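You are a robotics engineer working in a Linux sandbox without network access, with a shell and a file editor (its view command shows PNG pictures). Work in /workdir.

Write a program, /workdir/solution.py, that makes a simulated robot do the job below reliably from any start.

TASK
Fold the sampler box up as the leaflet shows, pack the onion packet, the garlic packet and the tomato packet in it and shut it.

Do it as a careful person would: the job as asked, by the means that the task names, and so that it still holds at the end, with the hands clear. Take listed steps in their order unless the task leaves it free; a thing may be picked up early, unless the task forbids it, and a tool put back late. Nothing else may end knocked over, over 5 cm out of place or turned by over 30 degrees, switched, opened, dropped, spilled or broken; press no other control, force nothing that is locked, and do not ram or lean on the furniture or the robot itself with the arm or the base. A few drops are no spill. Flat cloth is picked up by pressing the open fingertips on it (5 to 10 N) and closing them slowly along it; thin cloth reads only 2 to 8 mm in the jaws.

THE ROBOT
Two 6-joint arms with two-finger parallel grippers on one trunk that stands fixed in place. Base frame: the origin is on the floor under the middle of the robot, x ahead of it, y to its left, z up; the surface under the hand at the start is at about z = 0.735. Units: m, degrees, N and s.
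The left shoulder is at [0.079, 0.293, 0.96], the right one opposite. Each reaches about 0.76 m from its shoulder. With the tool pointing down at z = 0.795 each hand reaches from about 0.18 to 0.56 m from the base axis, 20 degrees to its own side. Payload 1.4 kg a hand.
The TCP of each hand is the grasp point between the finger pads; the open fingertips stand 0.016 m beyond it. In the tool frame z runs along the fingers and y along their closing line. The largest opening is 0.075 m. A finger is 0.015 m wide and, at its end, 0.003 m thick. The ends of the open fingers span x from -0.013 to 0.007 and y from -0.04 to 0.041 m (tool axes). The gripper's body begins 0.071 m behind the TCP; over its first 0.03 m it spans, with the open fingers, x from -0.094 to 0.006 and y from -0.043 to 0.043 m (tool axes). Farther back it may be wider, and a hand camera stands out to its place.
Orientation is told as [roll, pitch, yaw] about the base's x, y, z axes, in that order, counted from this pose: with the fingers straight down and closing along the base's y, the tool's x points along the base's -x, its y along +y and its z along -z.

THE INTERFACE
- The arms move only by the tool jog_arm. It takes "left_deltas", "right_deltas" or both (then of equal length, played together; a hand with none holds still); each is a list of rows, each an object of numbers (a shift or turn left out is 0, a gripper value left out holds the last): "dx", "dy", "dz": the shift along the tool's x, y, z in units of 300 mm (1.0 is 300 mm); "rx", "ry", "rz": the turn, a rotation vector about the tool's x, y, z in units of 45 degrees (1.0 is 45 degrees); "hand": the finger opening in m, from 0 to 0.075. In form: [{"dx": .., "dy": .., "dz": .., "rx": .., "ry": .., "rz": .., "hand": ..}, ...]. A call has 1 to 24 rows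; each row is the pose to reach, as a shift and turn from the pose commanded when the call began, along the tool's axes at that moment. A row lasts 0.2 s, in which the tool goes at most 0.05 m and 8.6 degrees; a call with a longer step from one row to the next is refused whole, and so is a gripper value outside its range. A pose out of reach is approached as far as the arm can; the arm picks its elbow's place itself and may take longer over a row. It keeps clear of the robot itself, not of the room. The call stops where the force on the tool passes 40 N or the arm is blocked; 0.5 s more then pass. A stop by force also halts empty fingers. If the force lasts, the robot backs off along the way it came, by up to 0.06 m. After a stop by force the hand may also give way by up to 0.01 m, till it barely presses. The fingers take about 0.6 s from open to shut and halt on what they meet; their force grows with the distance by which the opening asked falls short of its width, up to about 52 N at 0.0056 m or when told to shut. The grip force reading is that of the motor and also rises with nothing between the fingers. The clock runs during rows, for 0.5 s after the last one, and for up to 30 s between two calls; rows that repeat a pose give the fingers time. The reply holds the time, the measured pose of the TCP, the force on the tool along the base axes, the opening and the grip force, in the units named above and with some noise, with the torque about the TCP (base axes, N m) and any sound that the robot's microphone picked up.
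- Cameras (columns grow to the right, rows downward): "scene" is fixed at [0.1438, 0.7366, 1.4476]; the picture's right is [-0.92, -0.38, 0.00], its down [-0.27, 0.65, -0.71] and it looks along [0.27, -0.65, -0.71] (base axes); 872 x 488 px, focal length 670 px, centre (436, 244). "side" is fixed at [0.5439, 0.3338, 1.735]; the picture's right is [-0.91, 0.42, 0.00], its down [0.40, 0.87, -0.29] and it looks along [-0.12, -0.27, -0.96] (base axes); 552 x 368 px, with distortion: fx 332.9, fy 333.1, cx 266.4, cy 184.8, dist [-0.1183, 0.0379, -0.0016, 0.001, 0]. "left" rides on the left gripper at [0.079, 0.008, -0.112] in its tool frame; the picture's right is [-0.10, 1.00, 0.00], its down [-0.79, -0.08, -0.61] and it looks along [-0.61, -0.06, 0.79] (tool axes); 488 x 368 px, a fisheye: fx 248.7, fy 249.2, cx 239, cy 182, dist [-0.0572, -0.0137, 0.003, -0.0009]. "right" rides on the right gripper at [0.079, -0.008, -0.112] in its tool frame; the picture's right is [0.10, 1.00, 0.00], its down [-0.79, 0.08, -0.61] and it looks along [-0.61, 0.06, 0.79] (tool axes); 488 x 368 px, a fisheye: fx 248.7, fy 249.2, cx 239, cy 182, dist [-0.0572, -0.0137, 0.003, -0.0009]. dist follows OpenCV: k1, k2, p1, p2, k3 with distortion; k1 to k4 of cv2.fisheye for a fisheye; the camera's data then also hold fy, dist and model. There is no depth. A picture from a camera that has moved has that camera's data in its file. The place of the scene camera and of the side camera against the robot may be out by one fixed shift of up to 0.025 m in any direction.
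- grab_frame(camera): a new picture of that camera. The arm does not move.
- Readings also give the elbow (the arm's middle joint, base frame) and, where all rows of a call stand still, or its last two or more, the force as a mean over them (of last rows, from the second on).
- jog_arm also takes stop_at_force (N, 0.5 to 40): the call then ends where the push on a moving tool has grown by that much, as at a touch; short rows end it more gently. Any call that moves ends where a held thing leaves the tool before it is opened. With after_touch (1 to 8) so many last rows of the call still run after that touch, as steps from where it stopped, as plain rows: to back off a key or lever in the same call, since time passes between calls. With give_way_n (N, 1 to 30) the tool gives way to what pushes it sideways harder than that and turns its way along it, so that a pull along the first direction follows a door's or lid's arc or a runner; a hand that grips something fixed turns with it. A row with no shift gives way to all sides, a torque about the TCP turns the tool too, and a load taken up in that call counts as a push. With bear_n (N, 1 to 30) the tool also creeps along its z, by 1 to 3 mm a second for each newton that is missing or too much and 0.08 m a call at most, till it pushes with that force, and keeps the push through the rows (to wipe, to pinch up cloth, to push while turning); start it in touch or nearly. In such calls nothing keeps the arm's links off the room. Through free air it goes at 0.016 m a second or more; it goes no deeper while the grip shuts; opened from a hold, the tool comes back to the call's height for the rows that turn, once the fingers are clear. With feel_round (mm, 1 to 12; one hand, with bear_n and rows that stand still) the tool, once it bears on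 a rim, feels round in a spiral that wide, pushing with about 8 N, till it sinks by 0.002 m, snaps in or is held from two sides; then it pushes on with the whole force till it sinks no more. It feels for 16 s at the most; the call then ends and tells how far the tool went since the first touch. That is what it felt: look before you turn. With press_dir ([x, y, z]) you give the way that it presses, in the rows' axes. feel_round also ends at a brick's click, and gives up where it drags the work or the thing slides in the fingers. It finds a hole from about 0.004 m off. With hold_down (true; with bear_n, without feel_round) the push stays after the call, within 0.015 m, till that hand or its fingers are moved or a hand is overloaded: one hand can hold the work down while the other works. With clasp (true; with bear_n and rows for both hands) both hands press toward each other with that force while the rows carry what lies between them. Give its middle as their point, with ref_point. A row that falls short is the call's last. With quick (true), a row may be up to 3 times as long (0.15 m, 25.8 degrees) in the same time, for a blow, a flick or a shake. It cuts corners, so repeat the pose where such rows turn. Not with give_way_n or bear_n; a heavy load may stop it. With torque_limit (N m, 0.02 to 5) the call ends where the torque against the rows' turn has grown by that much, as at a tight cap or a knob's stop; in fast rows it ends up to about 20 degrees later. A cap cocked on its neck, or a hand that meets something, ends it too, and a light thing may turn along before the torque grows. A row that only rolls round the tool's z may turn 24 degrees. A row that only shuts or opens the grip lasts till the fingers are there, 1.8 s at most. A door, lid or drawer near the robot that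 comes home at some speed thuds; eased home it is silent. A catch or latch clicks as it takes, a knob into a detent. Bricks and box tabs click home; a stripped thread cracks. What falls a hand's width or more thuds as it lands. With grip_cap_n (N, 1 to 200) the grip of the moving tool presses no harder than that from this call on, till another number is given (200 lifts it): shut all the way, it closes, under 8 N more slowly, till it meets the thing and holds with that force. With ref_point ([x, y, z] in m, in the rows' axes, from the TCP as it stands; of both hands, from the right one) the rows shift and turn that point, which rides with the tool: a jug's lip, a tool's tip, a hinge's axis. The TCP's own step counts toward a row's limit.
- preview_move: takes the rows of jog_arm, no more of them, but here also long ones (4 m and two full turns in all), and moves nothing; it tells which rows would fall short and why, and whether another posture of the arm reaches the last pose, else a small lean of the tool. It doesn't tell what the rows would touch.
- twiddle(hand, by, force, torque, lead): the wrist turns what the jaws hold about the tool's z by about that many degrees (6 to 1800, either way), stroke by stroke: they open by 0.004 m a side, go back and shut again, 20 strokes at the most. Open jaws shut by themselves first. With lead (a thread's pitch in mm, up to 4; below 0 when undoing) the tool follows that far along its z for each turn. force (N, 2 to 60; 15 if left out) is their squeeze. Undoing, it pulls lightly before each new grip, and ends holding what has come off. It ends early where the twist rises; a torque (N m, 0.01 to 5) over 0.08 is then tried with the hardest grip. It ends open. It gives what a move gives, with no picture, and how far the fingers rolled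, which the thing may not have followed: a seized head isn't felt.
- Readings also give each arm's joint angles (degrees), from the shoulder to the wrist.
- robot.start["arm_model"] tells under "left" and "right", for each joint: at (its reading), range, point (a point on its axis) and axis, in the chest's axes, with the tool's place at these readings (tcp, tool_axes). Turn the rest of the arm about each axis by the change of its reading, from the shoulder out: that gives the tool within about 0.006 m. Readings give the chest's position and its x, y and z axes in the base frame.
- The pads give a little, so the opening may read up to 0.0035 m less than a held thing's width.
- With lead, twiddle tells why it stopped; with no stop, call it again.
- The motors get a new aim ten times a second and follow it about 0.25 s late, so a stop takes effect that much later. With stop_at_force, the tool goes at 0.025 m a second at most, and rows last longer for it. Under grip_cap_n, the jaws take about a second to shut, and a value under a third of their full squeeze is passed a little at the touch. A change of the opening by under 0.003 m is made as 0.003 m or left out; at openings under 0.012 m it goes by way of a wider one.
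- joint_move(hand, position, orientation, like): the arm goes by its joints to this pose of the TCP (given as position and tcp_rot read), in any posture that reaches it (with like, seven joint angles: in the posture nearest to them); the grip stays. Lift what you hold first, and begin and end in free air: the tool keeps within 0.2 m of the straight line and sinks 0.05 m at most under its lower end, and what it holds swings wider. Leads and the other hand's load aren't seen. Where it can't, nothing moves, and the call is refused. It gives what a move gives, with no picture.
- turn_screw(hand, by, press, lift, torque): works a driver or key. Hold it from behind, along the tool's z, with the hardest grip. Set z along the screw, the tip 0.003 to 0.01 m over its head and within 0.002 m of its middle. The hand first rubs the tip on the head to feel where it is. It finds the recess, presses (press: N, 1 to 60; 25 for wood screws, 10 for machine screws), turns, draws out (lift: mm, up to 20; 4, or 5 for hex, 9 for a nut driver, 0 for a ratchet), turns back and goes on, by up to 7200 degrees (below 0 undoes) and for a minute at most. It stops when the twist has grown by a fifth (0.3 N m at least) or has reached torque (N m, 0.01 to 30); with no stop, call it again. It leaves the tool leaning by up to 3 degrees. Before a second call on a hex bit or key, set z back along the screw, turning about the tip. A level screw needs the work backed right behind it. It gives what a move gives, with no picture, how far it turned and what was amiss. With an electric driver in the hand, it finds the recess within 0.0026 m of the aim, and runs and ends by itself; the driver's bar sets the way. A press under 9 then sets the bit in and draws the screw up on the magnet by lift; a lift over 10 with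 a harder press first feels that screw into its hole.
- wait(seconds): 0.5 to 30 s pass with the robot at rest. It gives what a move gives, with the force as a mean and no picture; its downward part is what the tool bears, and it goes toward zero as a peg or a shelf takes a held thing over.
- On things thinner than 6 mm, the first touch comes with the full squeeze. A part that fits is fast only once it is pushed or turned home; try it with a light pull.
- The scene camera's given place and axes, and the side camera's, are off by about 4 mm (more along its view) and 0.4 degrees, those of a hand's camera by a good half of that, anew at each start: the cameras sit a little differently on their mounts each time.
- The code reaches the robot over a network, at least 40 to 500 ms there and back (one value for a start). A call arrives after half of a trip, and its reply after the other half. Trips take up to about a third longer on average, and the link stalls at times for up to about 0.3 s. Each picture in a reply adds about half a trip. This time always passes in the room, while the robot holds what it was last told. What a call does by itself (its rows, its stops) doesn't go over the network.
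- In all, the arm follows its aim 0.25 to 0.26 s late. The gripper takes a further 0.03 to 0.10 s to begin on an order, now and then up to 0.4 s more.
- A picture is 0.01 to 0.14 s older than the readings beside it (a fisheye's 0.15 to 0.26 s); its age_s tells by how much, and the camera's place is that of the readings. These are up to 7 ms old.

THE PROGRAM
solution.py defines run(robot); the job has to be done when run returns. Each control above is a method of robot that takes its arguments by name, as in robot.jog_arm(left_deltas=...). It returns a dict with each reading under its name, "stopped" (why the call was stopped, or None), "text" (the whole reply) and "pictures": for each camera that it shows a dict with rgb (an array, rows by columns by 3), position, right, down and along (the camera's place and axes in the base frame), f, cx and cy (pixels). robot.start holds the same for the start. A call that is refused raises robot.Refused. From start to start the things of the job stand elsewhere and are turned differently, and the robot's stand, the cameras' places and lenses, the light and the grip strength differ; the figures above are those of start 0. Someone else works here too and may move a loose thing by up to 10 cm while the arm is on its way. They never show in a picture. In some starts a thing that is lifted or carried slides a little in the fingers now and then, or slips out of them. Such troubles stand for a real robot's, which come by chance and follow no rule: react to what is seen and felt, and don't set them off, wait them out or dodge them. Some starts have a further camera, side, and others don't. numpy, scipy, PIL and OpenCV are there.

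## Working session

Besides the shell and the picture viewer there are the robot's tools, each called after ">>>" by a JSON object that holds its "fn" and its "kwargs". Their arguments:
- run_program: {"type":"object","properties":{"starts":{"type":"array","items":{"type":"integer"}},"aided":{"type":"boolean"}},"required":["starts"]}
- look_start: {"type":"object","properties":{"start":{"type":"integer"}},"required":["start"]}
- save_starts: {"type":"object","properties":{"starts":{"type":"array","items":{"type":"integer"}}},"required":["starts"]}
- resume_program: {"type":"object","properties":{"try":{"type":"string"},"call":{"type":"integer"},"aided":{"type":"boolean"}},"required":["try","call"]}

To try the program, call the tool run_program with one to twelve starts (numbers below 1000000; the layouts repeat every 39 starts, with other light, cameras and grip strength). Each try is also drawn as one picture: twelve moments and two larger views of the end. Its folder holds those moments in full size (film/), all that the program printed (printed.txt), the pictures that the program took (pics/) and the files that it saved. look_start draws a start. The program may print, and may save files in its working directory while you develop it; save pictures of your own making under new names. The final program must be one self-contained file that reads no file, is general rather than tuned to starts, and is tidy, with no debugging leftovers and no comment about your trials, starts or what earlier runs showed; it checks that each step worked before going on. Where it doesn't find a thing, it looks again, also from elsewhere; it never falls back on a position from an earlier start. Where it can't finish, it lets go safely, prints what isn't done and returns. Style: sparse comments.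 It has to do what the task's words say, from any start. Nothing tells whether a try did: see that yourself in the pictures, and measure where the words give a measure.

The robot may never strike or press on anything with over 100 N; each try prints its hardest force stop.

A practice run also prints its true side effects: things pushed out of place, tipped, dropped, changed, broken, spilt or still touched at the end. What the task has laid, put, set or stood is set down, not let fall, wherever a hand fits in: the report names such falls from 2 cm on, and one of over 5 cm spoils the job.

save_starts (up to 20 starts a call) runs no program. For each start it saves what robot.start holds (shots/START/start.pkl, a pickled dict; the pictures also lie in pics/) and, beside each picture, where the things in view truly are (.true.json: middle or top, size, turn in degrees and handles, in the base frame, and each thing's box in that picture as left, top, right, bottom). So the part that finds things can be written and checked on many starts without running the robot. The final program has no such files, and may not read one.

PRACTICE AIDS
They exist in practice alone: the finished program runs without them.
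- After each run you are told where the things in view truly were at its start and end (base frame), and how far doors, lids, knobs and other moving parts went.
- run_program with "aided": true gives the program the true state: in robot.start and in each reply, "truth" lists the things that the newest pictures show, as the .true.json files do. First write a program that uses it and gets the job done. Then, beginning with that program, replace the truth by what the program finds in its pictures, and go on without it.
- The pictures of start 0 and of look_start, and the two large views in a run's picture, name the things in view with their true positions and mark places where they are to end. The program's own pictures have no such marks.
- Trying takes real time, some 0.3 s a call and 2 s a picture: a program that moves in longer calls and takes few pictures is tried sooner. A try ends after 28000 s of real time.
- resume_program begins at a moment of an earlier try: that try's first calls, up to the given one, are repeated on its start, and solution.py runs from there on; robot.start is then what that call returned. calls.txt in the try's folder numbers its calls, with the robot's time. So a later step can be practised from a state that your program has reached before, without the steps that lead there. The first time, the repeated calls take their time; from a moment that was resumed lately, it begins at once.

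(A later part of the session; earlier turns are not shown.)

```bash
cd /workdir/dev; ls -la; wc -l [a-g]_*.py devlib.py; cat mk.sh; cat m0.py; for f in [a-g]_*.py; do python3 -m py_compile $f || echo FAIL $f; done
```

```text
total 647448
drwxr-xr-x 3 agent agent      4096 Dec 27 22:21 .
drwxr-xr-x 8 agent agent      4096 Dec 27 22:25 ..
-rw-r--r-- 1 agent agent     18128 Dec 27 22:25 a_core.py
-rw-r--r-- 1 agent agent     15619 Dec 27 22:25 b_box.py
-rw-r--r-- 1 agent agent      5207 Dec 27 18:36 c_reach.py
-rw-r--r-- 1 agent agent      5370 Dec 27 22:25 c_table.py
-rw-r--r-- 1 agent agent      1530 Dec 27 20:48 d1.txt
-rw-r--r-- 1 agent agent      1870 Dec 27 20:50 d2.txt
-rw-r--r-- 1 agent agent     18217 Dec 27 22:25 d_moves.py
-rw-r--r-- 1 agent agent      7442 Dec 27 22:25 devlib.py
-rw-r--r-- 1 agent agent      2088 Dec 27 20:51 dry.py
-rw-r--r-- 1 agent agent     15067 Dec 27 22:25 e_plan.py
-rw-r--r-- 1 agent agent      1401 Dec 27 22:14 ev.py
-rw-r--r-- 1 agent agent      1135 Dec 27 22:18 ev2.py
-rw-r--r-- 1 agent agent       335 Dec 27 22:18 ev3.py
-rw-r--r-- 1 agent agent     17557 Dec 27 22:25 f_crew.py
-rw-r--r-- 1 agent agent      7331 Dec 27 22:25 g_job.py
-rwxr-xr-x 1 agent agent        48 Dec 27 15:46 last.sh
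-rw-r--r-- 1 agent agent      1045 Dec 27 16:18 lay.py
-rw-r--r-- 1 agent agent  36708834 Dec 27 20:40 lays.pkl
-rw-r--r-- 1 agent agent       751 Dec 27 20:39 lays.py
-rw-r--r-- 1 agent agent        50 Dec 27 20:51 m0.py
-rwxr-xr-x 1 agent agent       139 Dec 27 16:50 mk.sh
-rw-r--r-- 1 agent agent       595 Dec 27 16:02 mont.py
-rw-r--r-- 1 agent agent      1794 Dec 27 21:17 off.py
-rw-r--r-- 1 agent agent       233 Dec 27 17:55 off2.py
drwxr-xr-x 3 agent agent      4096 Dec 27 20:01 old
-rw-r--r-- 1 agent agent       402 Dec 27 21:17 pk.py
-rw-r--r-- 1 agent agent      1864 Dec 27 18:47 s11_a.py
-rw-r--r-- 1 agent agent      1870 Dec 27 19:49 s11_back.py
-rw-r--r-- 1 agent agent      1870 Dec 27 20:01 s11_bears.py
-rw-r--r-- 1 agent agent      1866 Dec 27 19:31 s11_click.py
-rw-r--r-- 1 agent agent      1863 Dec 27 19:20 s11_ears.py
-rw-r--r-- 1 agent agent      1842 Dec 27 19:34 s11_flap.py
-rw-r--r-- 1 agent agent      1861 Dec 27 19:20 s11_inner.py
-rw-r--r-- 1 agent agent      1864 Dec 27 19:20 s11_lift.py
-rw-r--r-- 1 agent agent      1869 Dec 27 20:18 s11_pack.py
-rw-r--r-- 1 agent agent      1867 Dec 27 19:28 s11_roll.py
-rw-r--r-- 1 agent agent      1866 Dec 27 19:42 s11_sides.py
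-rw-r--r-- 1 agent agent      1855 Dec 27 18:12 s11_survey.py
-rw-r--r-- 1 agent agent      1869 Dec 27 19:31 s11_wings.py
-rw-r--r-- 1 agent agent      1863 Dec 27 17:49 s4_sides.py
-rw-r--r-- 1 agent agent      1857 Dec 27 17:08 s4_survey.py
-rw-r--r-- 1 agent agent     20928 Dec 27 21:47 st.py
-rw-r--r-- 1 agent agent 625874086 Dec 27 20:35 sv.pkl
-rw-r--r-- 1 agent agent       763 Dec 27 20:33 sv.py
-rw-r--r-- 1 agent agent       648 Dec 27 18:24 t10.py
-rw-r--r-- 1 agent agent       287 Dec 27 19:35 t11.py
-rw-r--r-- 1 agent agent      1028 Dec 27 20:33 t12.py
-rw-r--r-- 1 agent agent      1279 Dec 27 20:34 t13.py
-rw-r--r-- 1 agent agent      1028 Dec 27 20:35 t14.py
-rw-r--r-- 1 agent agent      1063 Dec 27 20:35 t15.py
-rw-r--r-- 1 agent agent       149 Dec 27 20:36 t16.py
-rw-r--r-- 1 agent agent       646 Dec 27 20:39 t17.py
-rw-r--r-- 1 agent agent       793 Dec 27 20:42 t18.py
-rw-r--r-- 1 agent agent       595 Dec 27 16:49 t5.py
-rw-r--r-- 1 agent agent       888 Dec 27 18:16 t7.py
-rw-r--r-- 1 agent agent       710 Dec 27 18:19 t8.py
-rw-r--r-- 1 agent agent      1864 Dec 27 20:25 t9.py
-rw-r--r-- 1 agent agent      1704 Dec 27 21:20 thaw.py
-rw-r--r-- 1 agent agent      1434 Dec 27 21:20 tl.py
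-rw-r--r-- 1 agent agent      1467 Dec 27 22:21 tv.py
-rw-r--r-- 1 agent agent       226 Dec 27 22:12 x1.py
-rw-r--r-- 1 agent agent       246 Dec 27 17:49 x3.py
-rw-r--r-- 1 agent agent      2127 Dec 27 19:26 x4.py
-rw-r--r-- 1 agent agent       319 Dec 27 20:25 x5.py
-rw-r--r-- 1 agent agent      1534 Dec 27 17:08 x6.py
-rw-r--r-- 1 agent agent       956 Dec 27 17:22 x7.py
-rw-r--r-- 1 agent agent      2650 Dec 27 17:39 x8.py
-rw-r--r-- 1 agent agent       533 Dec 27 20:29 x9.py
-rw-r--r-- 1 agent agent      1933 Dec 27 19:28 x_roll.py
   425 a_core.py
   321 b_box.py
    99 c_reach.py
    99 c_table.py
   298 d_moves.py
   257 e_plan.py
   325 f_crew.py
   155 g_job.py
   111 devlib.py
  2090 total
#!/bin/bash
cd /workdir/dev; cat [a-g]_*.py devlib.py "$@" > ../solution.py; python3 -m py_compile ../solution.py && rm -rf ../__pycache__
def main(robot):
    CHEAT[0]=1;chain(Job(robot))
```

```bash
cd /workdir/dev; cat f_crew.py
```

```text
# ---------------------------------------------------------------- getting about

VIEWS = ((0, 0.2, (0, 0)), (70, 0.13, (5, 15)), (-70, 0.13, (5, -15)), (0, 0.11, (20, 0)))


def facing(arm, point):
    """Axes over a point with y toward the arm's foot and z up."""
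    y = unit(np.r_[arm.points[0, :2] - point[:2], 0])
    return pose(np.column_stack([np.cross(y, EZ), y, EZ]), point)


class Crew:
    """Both hands at the table: where things are, and how the arms get about between them."""

    def __init__(self, robot):
        self.rig = Rig(robot)
        self.arms = self.rig.arms
        self.box = self.table = self.laden = None
        self.packets, self.extra, self.setbacks = {}, 0.0, 0
        self.parks = {h: pose(rot(EZ, s * 5) @ DOWN, (0.3, s * 0.33, TABLE + 0.24)) for h, s in zip(HANDS, (1, -1))}

    def room_for(self, hand, T, jaw):
        """Clearance of a hand in free air, from the table's things and from the card."""
        spare, spheres = limb(self.arms[hand], T, jaw)
        low = np.minimum((spheres[..., 9:, :] @ [0, 0, 1, -1]).min(-1) - TABLE - 0.03, (spare - 3) / 800)
        if self.table:
            low = np.minimum(low, self.table.overhead(spheres))
        if hand == self.laden:
            low = np.minimum(low, off_card(self.box, carry(T, TIP[None]), 0.06))
        return low if self.box is None else np.minimum(low, hand_off_card(self.box, T, jaw) - 0.008)

    def stops(self, hand, start, end):
        """Joint angles at which an arm may halt: the two ends, its park, and each end lifted, swung out and drawn in."""
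        arm = self.arms[hand]
        park = posture(arm, self.parks[hand])[0] - arm.offset
        stops = [start, end, park]
        for q in (start, end):
            lifted, spare, _ = posture(arm, shifted(arm.fk(q), 0.07 * EZ))
            stops += [lifted] * int(spare > 3) + [q + np.radians([swing, -14, 0, 6, 0, 0]) for swing in (0, -25)] + [np.r_[q[0], park[1:4], q[4:]]]
        return np.array(stops[:2] + [np.clip(q, arm.limits[:, 0] + 0.08, arm.limits[:, 1] - 0.08) for q in stops[2:]])

    def route(self, stops, jaws, barred):
        """The shortest clear row of stops for both arms, and how close the arms come on it."""
        @lru_cache(maxsize=None)
        def leg(k, i, j):
            arm = self.arms[HANDS[k]]
            T = arm.fk(np.linspace(stops[k][i], stops[k][j], 20) + arm.offset)
            room = self.room_for(HANDS[k], T, jaws[k])
            return limb(arm, T, jaws[k])[1], room.min() >= min(0, room[0] * (i < 2), room[-1] * (j < 2)) - 0.002
        left, right = (np.abs(s[:, None] - s).max(-1) for s in stops)
        left, right = left[:, None, :, None], right[None, :, None, :]
        length = np.maximum(left, right) + 0.2 * (left + right)
        least = min(0.03, *(apart(leg(0, i, i)[0][0], leg(1, i, i)[0][0]) for i in (0, 1))) - 0.003
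        queue, done = [(0, 0, [(0, 0)], [])], set()
        while queue:
            _, cost, route, gaps = heapq.heappop(queue)
            here = route[-1]
            if here in done:
                continue
            if len(gaps) < len(route) - 1:
                (A, free_a), (B, free_b) = (leg(k, route[-2][k], here[k]) for k in (0, 1))
                between = apart(A, B)
                if free_a and free_b and between.min() > least and route[-2:] not in barred:
                    cost += 30 * np.maximum(0.07 - between, 0).mean()
                    heapq.heappush(queue, (cost + length[here][1, 1], cost, route, gaps + [between.min()]))
            elif here == (1, 1):
                return route, min(gaps)
            else:
                done.add(here)
                for node, step in np.ndenumerate(length[here] + cost + 0.1):
                    heapq.heappush(queue, (step + length[node][1, 1], step, route + [node], gaps))
        raise Trouble('no clear way for the arms')

    def travel(self, **goals):
        """Bring hands to Ways in free air, round each other and over the card."""
        arms, barred = list(self.arms.values()), []
        ends = [arm.reaching(goals[h].T, posture(arm, goals[h].T)[0]) if h in goals else arm.q_goal for h, arm in self.arms.items()]
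        grips = [goals[h].grip if h in goals and h != self.laden else arm.jaw for h, arm in self.arms.items()]
        stops = [self.stops(arm.name, arm.q_goal, end) for arm, end in zip(arms, ends)]

        def along(route, k, shares):
            return [stops[k][a[k]] + (stops[k][b[k]] - stops[k][a[k]]) * s for a, b in zip(route, route[1:]) for s in shares(a, b)]

        def allowed(route):
            shares = np.linspace(0, 1, 24 // (len(route) - 1) + 1)[1:]
            return self.rig.allowed(**{arm.name: [Way(arm.fk(q + arm.offset)) for q in along(route, k, lambda a, b: shares)] for k, arm in enumerate(arms)})

        def eased(a, b):
            span = max(np.abs((stops[k][b[k]] - stops[k][a[k]]) * [14, 14, 11, 8.5, 8.5, 8.5]).max() for k in (0, 1))
            s = np.linspace(0, 1, int(span) + 3)[1:]
            return s + 0.6 * s * (1 - s) * (2 * s - 1)
        while True:
            route, closest = self.route(stops, [max(arm.opening, grip) for arm, grip in zip(arms, grips)], barred)
            if closest > 0.08 or allowed(route):
                break
            if len(barred) > 7:
                raise Trouble('no clear way for the arms')
            end = next((n for n in range(2, len(route)) if not allowed(route[:n])), len(route))
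            barred.append(route[end - 2:end])
        for arm in arms:
            arm.lag = LAG.copy()
        self.rig.follow({arm.name: [(q, grips[k], np.zeros(6)) for q in along(route, k, eased)] for k, arm in enumerate(arms)})

    def park(self):
        self.travel(**{h: Way(self.parks[h], 0.075) for h in HANDS})

    def recover(self):
        """Open the hands unless one carries a packet, draw them off whatever they touch, and park them."""
        for h, arm in self.arms.items():
            for step in range(5):
                low = arm.tool[2, 3] < TABLE + 0.13
                with contextlib.suppress(Trouble):
                    if low and step == 0 and 0.0015 < arm.opening < 0.07 and h != self.laden:
                        self.rig.move(0.08, squeeze=200, **{h: [Way(arm.tool, min(arm.opening + 0.02 + 0.05 * (arm.opening > 0.014), 0.075))] * 2})
                    elif low and step:
                        way = Way(arm.tool, arm.jaw)
                        self.rig.move(0.08, **{h: [way.back(0.04) if self.rig.allowed(**{h: [way.back(0.04)]}) else way.free(0.03 * EZ)]})
        for _ in range(3):
            with contextlib.suppress(Trouble):
                self.park()
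                break
        for h, arm in self.arms.items():
            if not arm.synced or gap(arm.tool, self.parks[h])[0] > 0.05:
                with contextlib.suppress(Trouble):
                    self.rig.jump(h, shifted(self.parks[h], 0.01 * EZ))

    # ------------------------------------------------------------ looking

    def viewpoint(self, hand, point, roll=0, height=0.17, lean=(0, 0), avoid=None):
        """A pose in easy reach from which a hand's camera has the point well in its picture."""
        arm = self.arms[hand]
        frame = facing(arm, point)
        options = []
        for back, out, rise in itertools.product(np.arange(0, 0.4, 0.02), (0, 12, 24), (0, 0.05)):
            R = leaning(frame, 90 + roll, lean[0] + out, lean[1])
            options.append((back + out / 300 + 2 * rise, pose(R, point + (height + rise) * EZ + (back + 0.3 * height - 0.03) * frame[:3, 1])))
        T = np.array([T for _, T in options])
        spare, spheres = limb(arm, T, 0.075)
        score = np.minimum(spare, 12) / 20 - [c for c, _ in options] + 10 * np.minimum(self.room_for(hand, T, 0.075) - 0.01, 0)
        if avoid is not None:
            score += 20 * np.minimum(apart(spheres, avoid) - 0.07, 0)
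        return Way(T[score.argmax()], 0.075)

    def gaze(self, point, hands=HANDS, **how):
        """Pictures of a point from the hands, which go where they see it; the nearer hand has the first choice."""
        goals, avoid = {h: Way(self.parks[h], 0.075) for h in HANDS}, None
        for h in sorted(hands, key=lambda h: np.linalg.norm(self.arms[h].points[0] - point)):
            if len(hands) == 1:
                avoid = limb(self.arms[other(h)], self.parks[other(h)], 0.075)[1]
            view = self.viewpoint(h, point, avoid=avoid, **how)
            spheres = limb(self.arms[h], view.T, 0.075)[1]
            if avoid is None or apart(spheres, avoid) > 0.06:
                goals[h], avoid = view, spheres
        try:
            self.travel(**goals)
        except Trouble:
            self.recover()
        return [self.rig.picture(h) for h in hands]

    def survey(self):
        """Find the blank, and take from views of it how the arms and cameras truly stand."""
        rig, arms = self.rig, list(self.arms.values())
        for h, arm in self.arms.items():
            rig.jump(h, shifted(arm.tool, 0.01 * EZ))
        near = [rig.picture(h) for h in HANDS]
        self.park()
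        for _ in range(3):
            cams = [rig.picture(c) for c in rig.cameras]
            self.box = locate(near + cams, Box.lying(0.4, 0.1, 0), range(-180, 180, 6), 0.6)
            for h, (roll, height, lean) in itertools.product(HANDS, VIEWS):
                cams += self.gaze(carry(self.box.T, mm(0, 50, 0)), [h], roll=roll, height=height, lean=lean)
            self.box = fit(cams, self.box, reaches=(24, 16, 10, 6, 4, 3, 2, 2), sway=(0.0015, 0.005), arms=arms)
            if min(agreement([cam], self.box) for cam in (cams[0], cams[-1], cams[-5])) > 0.55:
                break
            for arm in arms:
                arm.offset, arm.seat = np.zeros(6), np.eye(4)
            self.park()
            near = [rig.picture(h) for h in HANDS]
        else:
            raise Trouble('the blank is not to be seen')
        rig.places = {c: cam.T for c, cam in zip(rig.cameras, cams)}
        self.packets = {name: find_packet(cams, name, (0.48, -0.15), 0.36, 0.004)[0] for name in PACKETS}
        self.packets = {name: self.seek(name) for name in PACKETS}
        self.table = map_table(cams, self.box, self.packets.values())

    def in_box(self, packet):
        x, y, _ = carry(inv(self.box.T) @ packet, mm(24, 42, 0) * SQUARE).T
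        return np.abs(x).max() < 0.095 and np.abs(y - 0.004).max() < 0.066

    def seek(self, name):
        """Where a packet lies: looked for where it was, then all over the table from several places."""
        spots = [self.packets[name][:3, 3], self.box.T[:3, 3], *(np.array([0.45, y, TABLE]) for y in (-0.3, -0.1, 0.1, 0.3))]
        for spot, roll in zip(spots * 2, [0] * len(spots) + [60] * len(spots)):
            cams = self.gaze(spot, ['left' if spot[1] > 0.05 else 'right'], roll=roll)
            packet, score = find_packet(cams, name, spot, 0.16)
            if score > 0.45:
                if self.table is None or self.table.at(self.table.tray, packet[:3, 3]):
                    return packet
                return find_packet(cams, name, packet[:3, 3], 0.03, height=TABLE + 0.002)[0]
        raise Trouble('the %s packet is not to be seen' % name)

    def mind_packets(self):
        """Bring the map up to date with the packets that lie outside the box."""
        outside = [name for name, packet in self.packets.items() if not self.in_box(packet)]
        if outside:
            cams = self.gaze(np.mean([self.packets[name][:3, 3] for name in outside], 0), ['right'])
        for name in outside:
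            packet, score = find_packet(cams, name, self.packets[name][:3, 3], 0.03)
            if score < 0.35 or gap(packet, self.packets[name])[0] > 0.015:
                self.packets[name] = self.seek(name)
                if not self.in_box(self.packets[name]):
                    self.table.add(tray_under([self.packets[name]]))

    def measure(self, spans):
        """Find the box anew, with the creases that may have moved within their spans."""
        cams = [self.rig.picture(c) for c in HANDS]
        for roll in (0, 50, -50):
            cams += self.gaze(self.box.cloud(list(spans) or ['floor']).mean(0) * [1, 1, 0] + TABLE * EZ, roll=roll)
            cams += [self.rig.picture(c) for c in self.rig.cameras]
            share, box = read_box(cams, self.box, spans)
            if share < 0.75:
                moved = locate(cams[-2 - len(self.rig.cameras):], box, box.place[2] + np.arange(-42, 43, 6), 0.18 + abs(roll) / 300)
                share, box = max((share, box), read_box(cams, moved, spans), key=lambda found: found[0])
            if share > 0.6:
                self.box = box
                return
            cams = []
        raise Trouble('the box is not to be made out')

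    # ------------------------------------------------------------ running strokes

    def approach(self, task):
        """Bring the hands over the start of the best stroke, and aim it by a last look."""
        trusted = False
        for _ in range(8):
            G, options = planar(self.box.place), task.options(self, self.box.place, 4)
            if not options:
                break
            _, hand, i, hold = options[self.setbacks % len(options)]
            helper = Way(self.parks[other(hand)], 0.075) if hold is None else Way(shifted(G @ hold, 0.06 * EZ))
            try:
                self.travel(**{hand: task.strokes[i][0][0].moved(G).free(0.045 * EZ), other(hand): helper})
            except Trouble:
                self.setbacks += 1
                self.recover()
                continue
            share, box = read_box([self.rig.picture(c) for c in (hand, 'scene')], self.box, {})
            if share < 0.6 and not trusted:
                self.measure({})
                trusted = gap(G, planar(self.box.place))[0] < 0.01
                continue
            self.box = box
            distance, angle = gap(G, planar(box.place))
            if distance + angle / 300 > 0.02:
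                continue
            G, paths = planar(box.place), []
            for leg in task.strokes[i]:
                paths.append({hand: [way.moved(G) for way in leg]})
                if hold is not None:
                    paths[-1][other(hand)] = [task.holds.beside(hold, way).moved(G) for way in leg]
            whole = {h: [way for path in paths for way in path[h]] for h in paths[0]}
            if self.rig.allowed(**{h: [ways[0].free(0.012 * EZ), *ways[::len(ways) // 22 + 1], ways[-1].free(0.035 * EZ)] for h, ways in whole.items()}):
                return hand, task.strokes[i], paths
            self.setbacks += 1
        raise Trouble('no way to get at the %s' % task.name)

    def perform(self, task):
        hand, legs, paths = self.approach(task)
        self.rig.move(**legs[0].options, **{h: [ways[0] if h == hand else ways[0].free(0.012 * EZ)] for h, ways in paths[0].items()})
        for h, (way,) in paths[0].items():
            self.arms[h].learn()
            if h != hand:
                self.rig.move(0.08, **{h: [way.but(force=0.2 * way.force, speed=0.015), way]})
        for leg, path in zip(legs[1:], paths[1:]):
            self.run(hand, leg, path)
        self.rig.move(0.12, **{h: [ways[-1].free(z * EZ) for z in ((0.015, 0.035) if h == hand else (0, 0.06))] for h, ways in paths[-1].items()})

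    def run(self, hand, leg, path):
        if leg.unless and leg.unless[0] < self.arms[hand].opening < leg.unless[1]:
            return
        if leg[-1].aid:
            hand = other(hand)
        arm, last = self.arms[hand], path[hand][-1]
        direction = unit(last.force) if leg[-1].aid else -EZ
        self.extra *= bool(leg.firm)
        self.rig.move(**{'speed': 0.06, **leg.options, **path, hand: [w.but(force=w.force + self.extra * direction) for w in path[hand]]})
        for _ in range(4 if leg.firm else 0):
            short = (carry(last.T, last.at) - carry(arm.tool, last.at)) @ direction
            if short < 0.003:
                break
            self.extra = min(self.extra + 190 * short, leg.firm)
            self.rig.move(0.04, **{hand: [last.but(force=last.force + self.extra * direction)]})
        if leg.rest:
            self.rig.rest(leg.rest)
        if leg.finds and not leg.finds[0] < arm.opening < leg.finds[1]:
            raise Trouble('the %s hand missed its grip' % hand)

    def slide(self, target):
        """Bring the box to a place, or a part of the way there; tells whether there was a way."""
        route = route_to(self.table, self.box, target)
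        for count in (9, 7, 5, 3) if route is not None else ():
            task = slide_task(self.box, route[:count])
            if task.options(self, self.box.place):
                self.perform(task)
                self.box = Box.lying(*route[count - 1], self.box.angles)
                self.measure({})
                return count
        return 0

    def prepare(self, tasks):
        """The task that goes best, after the box has been brought to where one goes well."""
        if not tasks:
            raise Trouble('it is out of reach')
        for good in (0.9, 1.3, 1.8, 2.5):
            best = min(tasks, key=lambda task: task.cost(self, self.box.place))
            if best.cost(self, self.box.place) < good:
                break
            if good == 0.9:
                self.mind_packets()
            for target in stations(self, tasks)[:12]:
                if np.abs(shift_to(self.box.place, target) * [1, 1, 0.003]).max() > 0.012 and self.slide(target):
                    break
        return best
```

```bash
cd /workdir/dev; cat g_job.py; cat devlib.py
```

```text
# ---------------------------------------------------------------- the job

EARS = [name for name in NAMES if 'ear' in name]
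WINGS = [name for name in NAMES if 'wing' in name]
SLOTS = (-57, 57, 0)


class Job(Crew):
    def mishap(self, trouble):
        """Get clear after a stroke has broken off; unless the card merely slid off the fingers, another is tried next."""
        self.setbacks += 'left the tool' not in str(trouble)
        self.recover()

    def attempt(self, tasks, spans, tallest=()):
        """Do whichever of the tasks goes best and see what came of it. spans(name) tells what that may have moved,
        `tallest` the angles at which the card would be most in the way."""
        task = None
        try:
            task = self.prepare(tasks)
            self.perform(task)
            self.box = self.box.bent(dict(tallest))
        except Trouble as trouble:
            self.mishap(trouble)
        self.measure(spans(task.name) if task else {})

    def bend(self, goals, make, spans, tries):
        """Work on creases until each of them rests beyond its goal."""
        def lack():
            return {name: goal - self.bend_of(name) for name, goal in goals.items() if self.bend_of(name) < goal}
        for _ in range(tries):
            before, setbacks = lack(), self.setbacks
            if not before:
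                return
            self.attempt([make(name) for name in before], spans)
            gained = len(lack()) < len(before) or sum(lack().values()) < sum(before.values()) - 4
            self.setbacks = 0 if gained else max(self.setbacks, setbacks + 1)
        if lack():
            raise Trouble('the %s will not stay folded' % min(lack()))

    def bend_of(self, name):
        return self.box.slope(name) if name == 'inner wall' else self.box.angles[name]

    def upward(self, name):
        return {name: (max(self.box.angles[name] - 20, -5), 112)}

    def fold_sides(self):
        self.bend({'left side': 78, 'right side': 78}, lambda name: nip_task(self.box, name, 160), self.upward, 18)

    def fold_ears(self, names=EARS, back=60):
        self.bend({name: 60 if 'front' in name else back for name in names}, lambda name: ear_task(self.box, name, 135 if 'front' in name else 170),
                  lambda name: {PANELS[name].parent: (65, 95), **self.upward(name)}, 3 * len(names) + 2)

    def lock_front(self):
        self.bend({'inner wall': 55}, lambda name: nip_task(self.box, name, 138), lambda name: self.upward('wall top'), 10)
        spans = {'left side': (65, 95), 'right side': (65, 95), 'front wall': (0, 95), 'wall top': (0, 185)}
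        for _ in range(9):
            if self.box.angles['front wall'] < 28:
                self.attempt([lift_task(self.box)], lambda name: {**spans, 'front wall': (0, 66), 'wall top': (0, 100)})
                continue
            self.attempt([roll_task(self.box)], lambda name: spans)
            if self.box.angles['front wall'] > 78:
                break
        else:
            raise Trouble('the front wall will not stay up')
        self.box = self.box.bent({**dict.fromkeys(STANDING, 90)})
        for _ in range(3):
            self.setbacks = 0
            self.attempt([click_task(self.box)], lambda name: {})
            if self.rig.clicks:
                break
        self.measure({'front wall': (20, 95), 'wall top': (60, 185)})
        if self.box.angles['front wall'] < 78:
            raise Trouble('the front wall is not locked')
        self.box = self.box.bent({**dict.fromkeys(STANDING, 90)})

    def tuck_back_ears(self):
        self.fold_ears([name for name in EARS if 'back' in name], 85)

    def fold_lid_edges(self):
        self.bend({**dict.fromkeys(WINGS, 85), 'lid flap': 50}, lambda name: nip_task(self.box, name, 105 if name == 'lid flap' else 170), self.upward, 18)

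    def raise_back(self):
        self.bend({'back wall': 34}, lambda name: back_task(self.box), lambda name: {'back wall': (0, 70), 'lid': (-12, 25)}, 8)

    def take(self, name, task):
        """Grip a packet and lift it. Gives the Way at which it was gripped, or None if it was not where expected."""
        hand, packet = task.hands[0], self.packets[name]
        self.travel(**{hand: Way(shifted(packet @ task.take, 0.07 * EZ), 0.073), other(hand): Way(self.parks[other(hand)], 0.075)})
        found, score = find_packet([self.rig.picture(hand)], name, packet[:3, 3], 0.04, 0.0015, packet[2, 3])
        if score < 0.4 or gap(found, packet)[0] > 0.025 or gap(found, packet)[1] > 12:
            return None
        way = Way(found @ task.take, 0.073)
        self.rig.move(0.08, **{hand: [way.free(0.03 * EZ)]})
        self.arms[hand].learn()
        self.rig.move(0.05, **{hand: [way]})
        way = way.but(jaw=0.052, order=0)
        self.rig.move(squeeze=10, **{hand: [way]})
        self.rig.rest(0.5)
        if not self.holds_packet(hand):
            raise Trouble('the %s hand missed the %s packet' % (hand, name))
        self.rig.move(0.08, **{hand: [way.free(0.07 * EZ)]})
        return way

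    def holds_packet(self, hand):
        return 0.044 < self.arms[hand].opening < 0.055

    def stow(self, name):
        """Carry a packet to the freest place in the box; if that fails, lay it back where it came from."""
        taken = [carry(inv(self.box.T), packet[:3, 3])[0] * 1000 for packet in self.packets.values() if self.in_box(packet)]
        slot = max(SLOTS, key=lambda slot: min([50] + [abs(slot - x) for x in taken]))
        task = self.prepare(pack_tasks(self, self.packets[name], slot, any(abs(slot - x) < 44 for x in taken)))
        hand, way = task.hands[0], self.take(name, task)
        if way is None:
            return
        self.laden = hand
        try:
            self.perform(task)
            self.packets[name] = shifted(self.box.T, self.box.T[:3, 0] * slot / 1000)
        except Trouble:
            self.rig.rest(1)
            if self.holds_packet(hand):
                self.recover()
                self.travel(**{hand: way.free(0.07 * EZ)})
                self.rig.move(0.05, **{hand: [way, way.but(jaw=0.073, order=None), Way(shifted(way.T, 0.07 * EZ), 0.073)]})
            raise
        finally:
            self.laden = None

    def pack(self):
        for _ in range(12):
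            self.setbacks %= 4
            name = next((name for name, packet in self.packets.items() if not self.in_box(packet)), None)
            if name is None:
                return
            try:
                self.packets[name] = self.seek(name)
                if not self.in_box(self.packets[name]):
                    self.stow(name)
            except Trouble as trouble:
                self.mishap(trouble)
            self.measure({})
            self.packets[name] = self.seek(name)
        raise Trouble('not all packets are in the box')

    def shut(self):
        for _ in range(4):
            self.attempt([shut_task(self.box)], lambda name: {'back wall': (22, 92), 'lid': (-6, 100), 'lid flap': (0, 100)}, {'back wall': 60, 'lid': 56})
            if self.box.slope('lid') > 171:
                return
        raise Trouble('the lid will not stay shut')

    def steps(self):
        return [self.survey, self.fold_sides, self.fold_ears, self.lock_front, self.tuck_back_ears, self.fold_lid_edges, self.raise_back, self.pack, self.shut]


import pickle,builtins,time,zlib
SHORT={'left side':'LS','right side':'RS','left back ear':'LB','right back ear':'RB','left front ear':'LF','right front ear':'RF','front wall':'F','wall top':'T','inner wall':'I','back wall':'B','lid':'L','left lid wing':'LW','right lid wing':'RW','lid flap':'P'}
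TRUTH={};FRESH=[]
I=lambda v:','.join(str(int(round(x))) for x in v)
def tangles(): return {n:TRUTH['sampler box '+n]['now'] for n in SHORT if 'sampler box '+n in TRUTH}
def tbox():
    t=TRUTH['sampler box'];return Box.lying(*t['centre'][:2],t['yaw'],{**dict.fromkeys(SHORT,0.),**tangles()})
def astr(a): return ' '.join(f'{SHORT[k]}{round(v)}'+'?'*('sampler box '+k not in FRESH) for k,v in a.items() if abs(v)>=1)
def show(rig,tag,hands=HANDS):
    b=TRUTH.get('sampler box')
    print(tag,astr(tangles()),'|',b and I(list(np.array(b['centre'])*1000)+[b['yaw'],b['tilt']]),*['%s e%s'%(h[0].upper(),I((rig.arms[h].tool-rig.arms[h].goal)[:3,3]*1000)) for h in hands])
LOG=[];CAMS=[];CREW=[]
_init=Crew.__init__
def init(self,robot):
    _init(self,robot);CREW[:]=[self]
Crew.__init__=init
_take=Rig.take
def take(self,reply):
    r=_take(self,reply)
    TRUTH.update({t['name']:t for t in reply.get('truth',[])});FRESH[:]=[t['name'] for t in reply.get('truth',[])]
    LOG.append(dict(r={k:v for k,v in reply.items() if k not in('pictures',)},arms={h:dict(q=a.q,qc=a.q_cmd,qg=a.q_goal,way=a.way,w=a.wrench,tool=a.tool,goal=a.goal,jaw=a.jaw) for h,a in self.arms.items()},box=CREW and CREW[0].box and (CREW[0].box.place.tolist(),{k:float(v) for k,v in CREW[0].box.angles.items()})))
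    return r
Rig.take=take
_picture=Rig.picture
def picture(self,camera):
    c=_picture(self,camera)
    CAMS.append(dict(name=camera,T=c.T.copy(),links=c.links,mount=getattr(c,'mount',None),truth=dict(TRUTH),t=self.reply['t']))
    return c
Rig.picture=picture
LOGF=open('log.txt','w')
def print(*a,**k):
    builtins.print(*a,file=LOGF,flush=True,**k)
def run(robot):
    import traceback
    np.set_printoptions(precision=1,suppress=True,linewidth=200)
    TRUTH.update({t['name']:t for t in robot.start.get('truth',[])})
    try: main(robot)
    except Exception: print(traceback.format_exc()[-900:])
    finally: pickle.dump((dict(robot.start,pictures=None),LOG,CAMS,MEAS),open('log.pkl','wb'))
def resume(robot,live=False):
    crew=Job(robot);d=STATES[min(STATES,key=lambda t:abs(t-robot.start['t']))]
    if TRUTH: TRUTH.update({**d['truth'],**TRUTH})
    crew.rig.reply=robot.start;crew.before=tangles()
    for h,arm in crew.arms.items(): arm.offset,arm.seat=np.array(d[h][0]),np.array(d[h][1])
    crew.rig.places={k:np.array(v) for k,v in d['places'].items()};crew.box=Box.lying(*d['place'],d['angles']);crew.packets={k:np.array(v) for k,v in d['packets'].items()};crew.rig.clicks=d['clicks']
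    tall=np.arange(260)[:,None]>=np.array(d['tall'])[None];crew.table=Table(d['edge'],np.unpackbits(np.frombuffer(zlib.decompress(d['low']),np.uint8)).reshape(260,400)>0,tall)
    for h,arm in crew.arms.items():
        a=d['arms'][h];arm.q_cmd,arm.q_goal,arm.way,arm.wrench=(np.array(a[k]) for k in ('qc','qg','way','w'));arm.cmd=arm.fk(arm.q_cmd);arm.synced=True;arm.jaw=a['jaw'] or (arm.opening>.02)*arm.opening
    mark(crew,'r')
    return crew
def mark(crew,tag):
    d={h:(a.offset.tolist(),a.seat.tolist()) for h,a in crew.arms.items()};d.update(places={k:v.tolist() for k,v in crew.rig.places.items()},place=crew.box.place.tolist(),angles={k:float(v) for k,v in crew.box.angles.items()})
    t=crew.table;d.update(packets={k:v.tolist() for k,v in crew.packets.items()},clicks=crew.rig.clicks,edge=float(t.edge),tall=(260-t.tall.sum(0)).tolist(),low=zlib.compress(np.packbits(t.taken&~t.tall).tobytes()))
    open('state_%s.py'%tag,'w').write('STATE=%r\n'%d);print('mark',tag,'t',crew.rig.reply['t'])
_approach=Crew.approach
def approach(crew,task):
    t0=time.process_time();hand,legs,paths=r=_approach(crew,task);Rb=crew.box.T[:3,:3];T=paths[1][hand][0].T;hold=paths[0].get(other(hand),[None])[0];crew.before=tangles()
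    print('>',task.name,hand,'z',I(T[:3,2]@Rb*100),'x',I(T[:3,0]@Rb*100),'hold',hold and I(carry(inv(crew.box.T)@hold.T,TIP)*1000),'err',I(shift_to(tbox().place,crew.box.place)*[1e3,1e3,1]) if TRUTH else '','t',crew.rig.reply['t'],'cpu %.1f'%(time.process_time()-t0))
    return r
Crew.approach=approach
_run=Crew.run;VERBOSE=[0]
def run_leg(crew,hand,leg,path):
    n=len(LOG)
    try: _run(crew,hand,leg,path)
    finally:
        if VERBOSE[0]>1: [crew.rig.picture(c) for c in (other(hand),'scene')]
        arm,w,Rb=crew.arms[hand],path[hand][-1],crew.box.T[:3,:3];now=tangles()
        snd=[l for e in LOG[n:] for l in e['r']['text'].splitlines() if 'heard' in l]
        if VERBOSE[0] or snd: print('   jaw %.1f/%.1f'%(arm.opening*1e3,w.jaw*1e3),'e',I((carry(arm.tool,w.at)-carry(w.T,w.at))@Rb*1e3),'F',I(arm.force@Rb),'x %.1f'%crew.extra,'lag',round(gap(arm.seen,arm.cmd)[0]*1e3),astr({k:v for k,v in now.items() if abs(v-crew.before.get(k,0))>2}),*snd,*(['aid e',I((carry(crew.arms[other(hand)].tool,TIP)-carry(path[other(hand)][-1].T,TIP))@Rb*1e3),'box',I((tbox().T[:3,3]-crew.box.T[:3,3])@Rb*1e3),TRUTH['sampler box']['tilt']] if leg[-1].aid else []))
Crew.run=run_leg
_slide=Crew.slide
def slide_(crew,target):
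    v=VERBOSE[0];VERBOSE[0]=0;r=_slide(crew,target);VERBOSE[0]=v
    if r: print('  slid',r,I(target*[1e3,1e3,1]),'->',I(crew.box.place*[1e3,1e3,1]))
    return r
Crew.slide=slide_

CHEAT=[0];MEAS=[]
_measure=Job.measure
def measure(crew,spans,*a,**k):
    n=len(CAMS);before=crew.box;t0=time.process_time();_measure(crew,spans,*a,**k);b=crew.box
    MEAS.append(dict(cams=list(range(n,len(CAMS))),place=before.place,angles=before.angles,spans=spans,got=b.angles,truth=dict(TRUTH),t=crew.rig.reply['t']))
    if not TRUTH: return print('  =',' '.join('%s%.0f'%(SHORT[k],b.angles[k]) for k in spans),I(b.place*[1e3,1e3,1]))
    t=tbox();bad={k:v for k,v in t.angles.items() if abs(v-b.angles[k])>6}
    print('  =',' '.join('%s%.0f/%.0f'%(SHORT[k],b.angles[k],t.angles[k]) for k in spans),'| off:',' '.join('%s%.0f/%.0f'%(SHORT[k],b.angles[k],v) for k,v in bad.items() if k not in spans),'|',I(t.place*[1e3,1e3,1]),'err',I(shift_to(t.place,b.place)*[1e3,1e3,1]),'tilt',TRUTH['sampler box']['tilt'],'cpu %.1f'%(time.process_time()-t0))
    if CHEAT[0]: crew.box=b.bent(bad)
Job.measure=measure
_recover=Job.recover
def recover(crew):
    import sys;e=sys.exc_info()[1]
    print('!',str(e).replace('out of reach, approached as far as the arm can','').replace('; the commanded pose is now the measured one','')[:120],astr(tangles()),'t',crew.rig.reply['t']);_recover(crew)
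Job.recover=recover
_read=read_box
def read_box(cams,box,spans):
    r=_read(cams,box,spans)
    if r[0]<.75: print('  share %.2f'%r[0],len(cams),I(r[1].place*[1e3,1e3,1]),TRUTH and I(tbox().place*[1e3,1e3,1]))
    return r
def tpacket(n):
    t=TRUTH[n+' packet'];return pose(rot(EZ,t['yaw']),np.array(t['centre'])-.01*EZ)
_seek=Job.seek
def seek(crew,n):
    r=_seek(crew,n)
    if TRUTH: print('  seen',n,I(carry(inv(crew.box.T),r[:3,3])*1e3),'true',I(carry(inv(tbox().T),tpacket(n)[:3,3])*1e3),round(wrap(TRUTH[n+' packet']['yaw']-tbox().place[2])),TRUTH[n+' packet']['tilt'])
    return r
Job.seek=seek
def chain(crew,first=0,last=99):
    for i,step in list(enumerate(crew.steps()))[first:last]:
        step();mark(crew,str(i))
    crew.recover();crew.rig.rest(10);crew.rig.picture('scene');TRUTH and show(crew.rig,'end',[])
```

```bash
cd /workdir/dev; ./mk.sh m0.py; cat tv.py dry.py lays.py; python3 -m pyflakes ../solution.py 2>&1 | head
```

```text
from off import *
import zlib
def crew_at(run,t):
    d='/workdir/runs/'+run;st,LOG,C,M=pickle.load(open(d+'/log.pkl','rb'))
    e=min(LOG,key=lambda e:abs(e['r']['t']-t))
    marks=[(float(l.split()[3]),l.split()[1]) for l in open(d+'/log.txt') if l.startswith('mark')]
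    tag=([m for m in marks if m[0]<=t+.01] or marks[:1])[-1][1]
    g={};exec(open(d+'/state_%s.py'%tag).read(),g);S=g['STATE']
    class R: start=dict(st,pictures={'scene':0})
    c=Job(R);c.rig.take(e['r'])
    for h,a in c.arms.items():
        a.offset,a.seat=np.array(S[h][0]),np.array(S[h][1]);x=e['arms'][h];a.q_cmd,a.q_goal,a.jaw=x['qc'],x['qg'],x.get('jaw',a.opening);a.cmd=a.fk(a.q_cmd)
    m=[m for m in M if m['t']<=t+.01][-1];c.box=Box.lying(*m['place'],m['got']);c.packets={k:np.array(v) for k,v in S['packets'].items()}
    c.table=Table(S['edge'],np.unpackbits(np.frombuffer(zlib.decompress(S['low']),np.uint8)).reshape(260,400)>0,np.arange(260)[:,None]>=np.array(S['tall'])[None])
    return c,LOG
if __name__=='__main__':
  np.set_printoptions(precision=3)
  for run,t in (('064_start4',816.4),('064_start14',833.4)):
    c,LOG=crew_at(run,t)
    for h,a in c.arms.items(): print(h,np.degrees(a.q_goal).round(),a.goal[:3,3],a.goal[:3,2],'room',c.room_for(h,a.goal,.075),'spare',posture(a,a.goal)[1].round(1),np.degrees(posture(a,a.goal)[0]).round(),'up',posture(a,shifted(a.goal,.09*EZ))[1].round(1))
    print('apart',apart(*[limb(a,a.goal,.075)[1] for a in c.arms.values()]))
from lays import *
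I=lambda v:','.join(str(int(round(x))) for x in v)
SH=lambda n:''.join(w[0] for w in n.split()).upper()
class Fake:
    def __init__(s,i): s.start=start(i%39)
class Dry(Job):
    def recover(s): pass
    def measure(s,spans): pass
    def seek(s,n): return s.packets[n]
    def take(s,n,t): return True
    def perform(s,task):
        o=task.options(s,s.box.place,4)
        if not o: print('X',SH(task.name),end=' ');raise Trouble('none')
        c,hand,i,hold=o[0];n=task.name;a=s.box.angles;legs=task.strokes[i];slide=task.touch in (['left side','right side'],['floor','front wall','back wall','lid'])
        if slide: print('~' if len(task.touch)==2 else 'drag',end='');return hand
        c>.85 and print('%s%s%.1f'%(SH(n),hand[0],c),end=' ')
        top=max(w.box.angles.get(n,0) for l in legs for w in l)
        if 'ear' in n: ch={n:.62*(top-12)}
        elif n in('left side','right side') or 'wing' in n: ch={n:25 if a[n]<4 else 52 if a[n]<40 else 72 if a[n]<60 else 88}
        elif n=='lid flap': ch={n:30 if a[n]<4 else 60}
        elif task.touch==['inner wall','wall top','front wall']: 
            if max(w.box.angles['front wall'] for l in legs for w in l)>80: s.rig.clicks=1;ch={}
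            else: ch={'wall top':20 if a['wall top']<4 else 62}
        elif task.touch==['inner wall','wall top']: ch={'front wall':40,'wall top':35}
        elif 'wing' in task.touch[-1]: ch={}
        elif n=='lid': ch={'back wall':43}
        else: ch={}
        if task.touch==['left lid wing','right lid wing']: ch={'back wall':25}
        s.box=s.box.bent(ch);return hand
    def slide(s,t):
        r=Job.slide(s,t)
        if r: print('(%s)'%I(s.box.place*[100,100,1]),end=' ')
        return r
if __name__=='__main__':
  D=layouts()
  for k in map(int,sys.argv[1:]):
    j=Dry(Fake(k));j.box,j.packets,j.table=D[k];box=j.box;t0=time.time()
    print('#',k,I(box.place*[100,100,1]),'edge %.2f:'%j.table.edge,end=' ')
    try:
        for f in j.steps()[1:]: f()
    except Trouble as e: print('FAIL',e,end=' ')
    print('%.0fs'%(time.time()-t0),flush=True)
from sv import *
def layout(k):
    th=truth(k);st=start(k);arms={h:Arm(h,st) for h in HANDS};box=truebox(th)
    g=th.get('garlic packet');G=pose(rot(EZ,g['yaw']),np.array(g['centre'])-.01*EZ)
    P={n:pose(rot(EZ,g['yaw']+3*s),carry(G,mm(88*s,0,0))) for n,s in zip(PACKETS,(-1,0,1))}
    cams=[Camera(p,arms.get(c)) for c,p in st['pictures'].items()]
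    for c in cams: c.links=np.vstack([limb(a,a.tool,0)[1][:7] for a in arms.values() if a is not c.arm])
    _,_=fit(cams,box,reaches=(24,16,10,6,4,3),sway=(.015,.02),slide=1e-4)
    return box,P,map_table(cams,box,P.values())
def layouts():
    f='/workdir/dev/lays.pkl'
    if not os.path.exists(f): pickle.dump({k:layout(k) for k in range(39)},open(f,'wb'))
    return pickle.load(open(f,'rb'))
python3.13: No module named pyflakes
```

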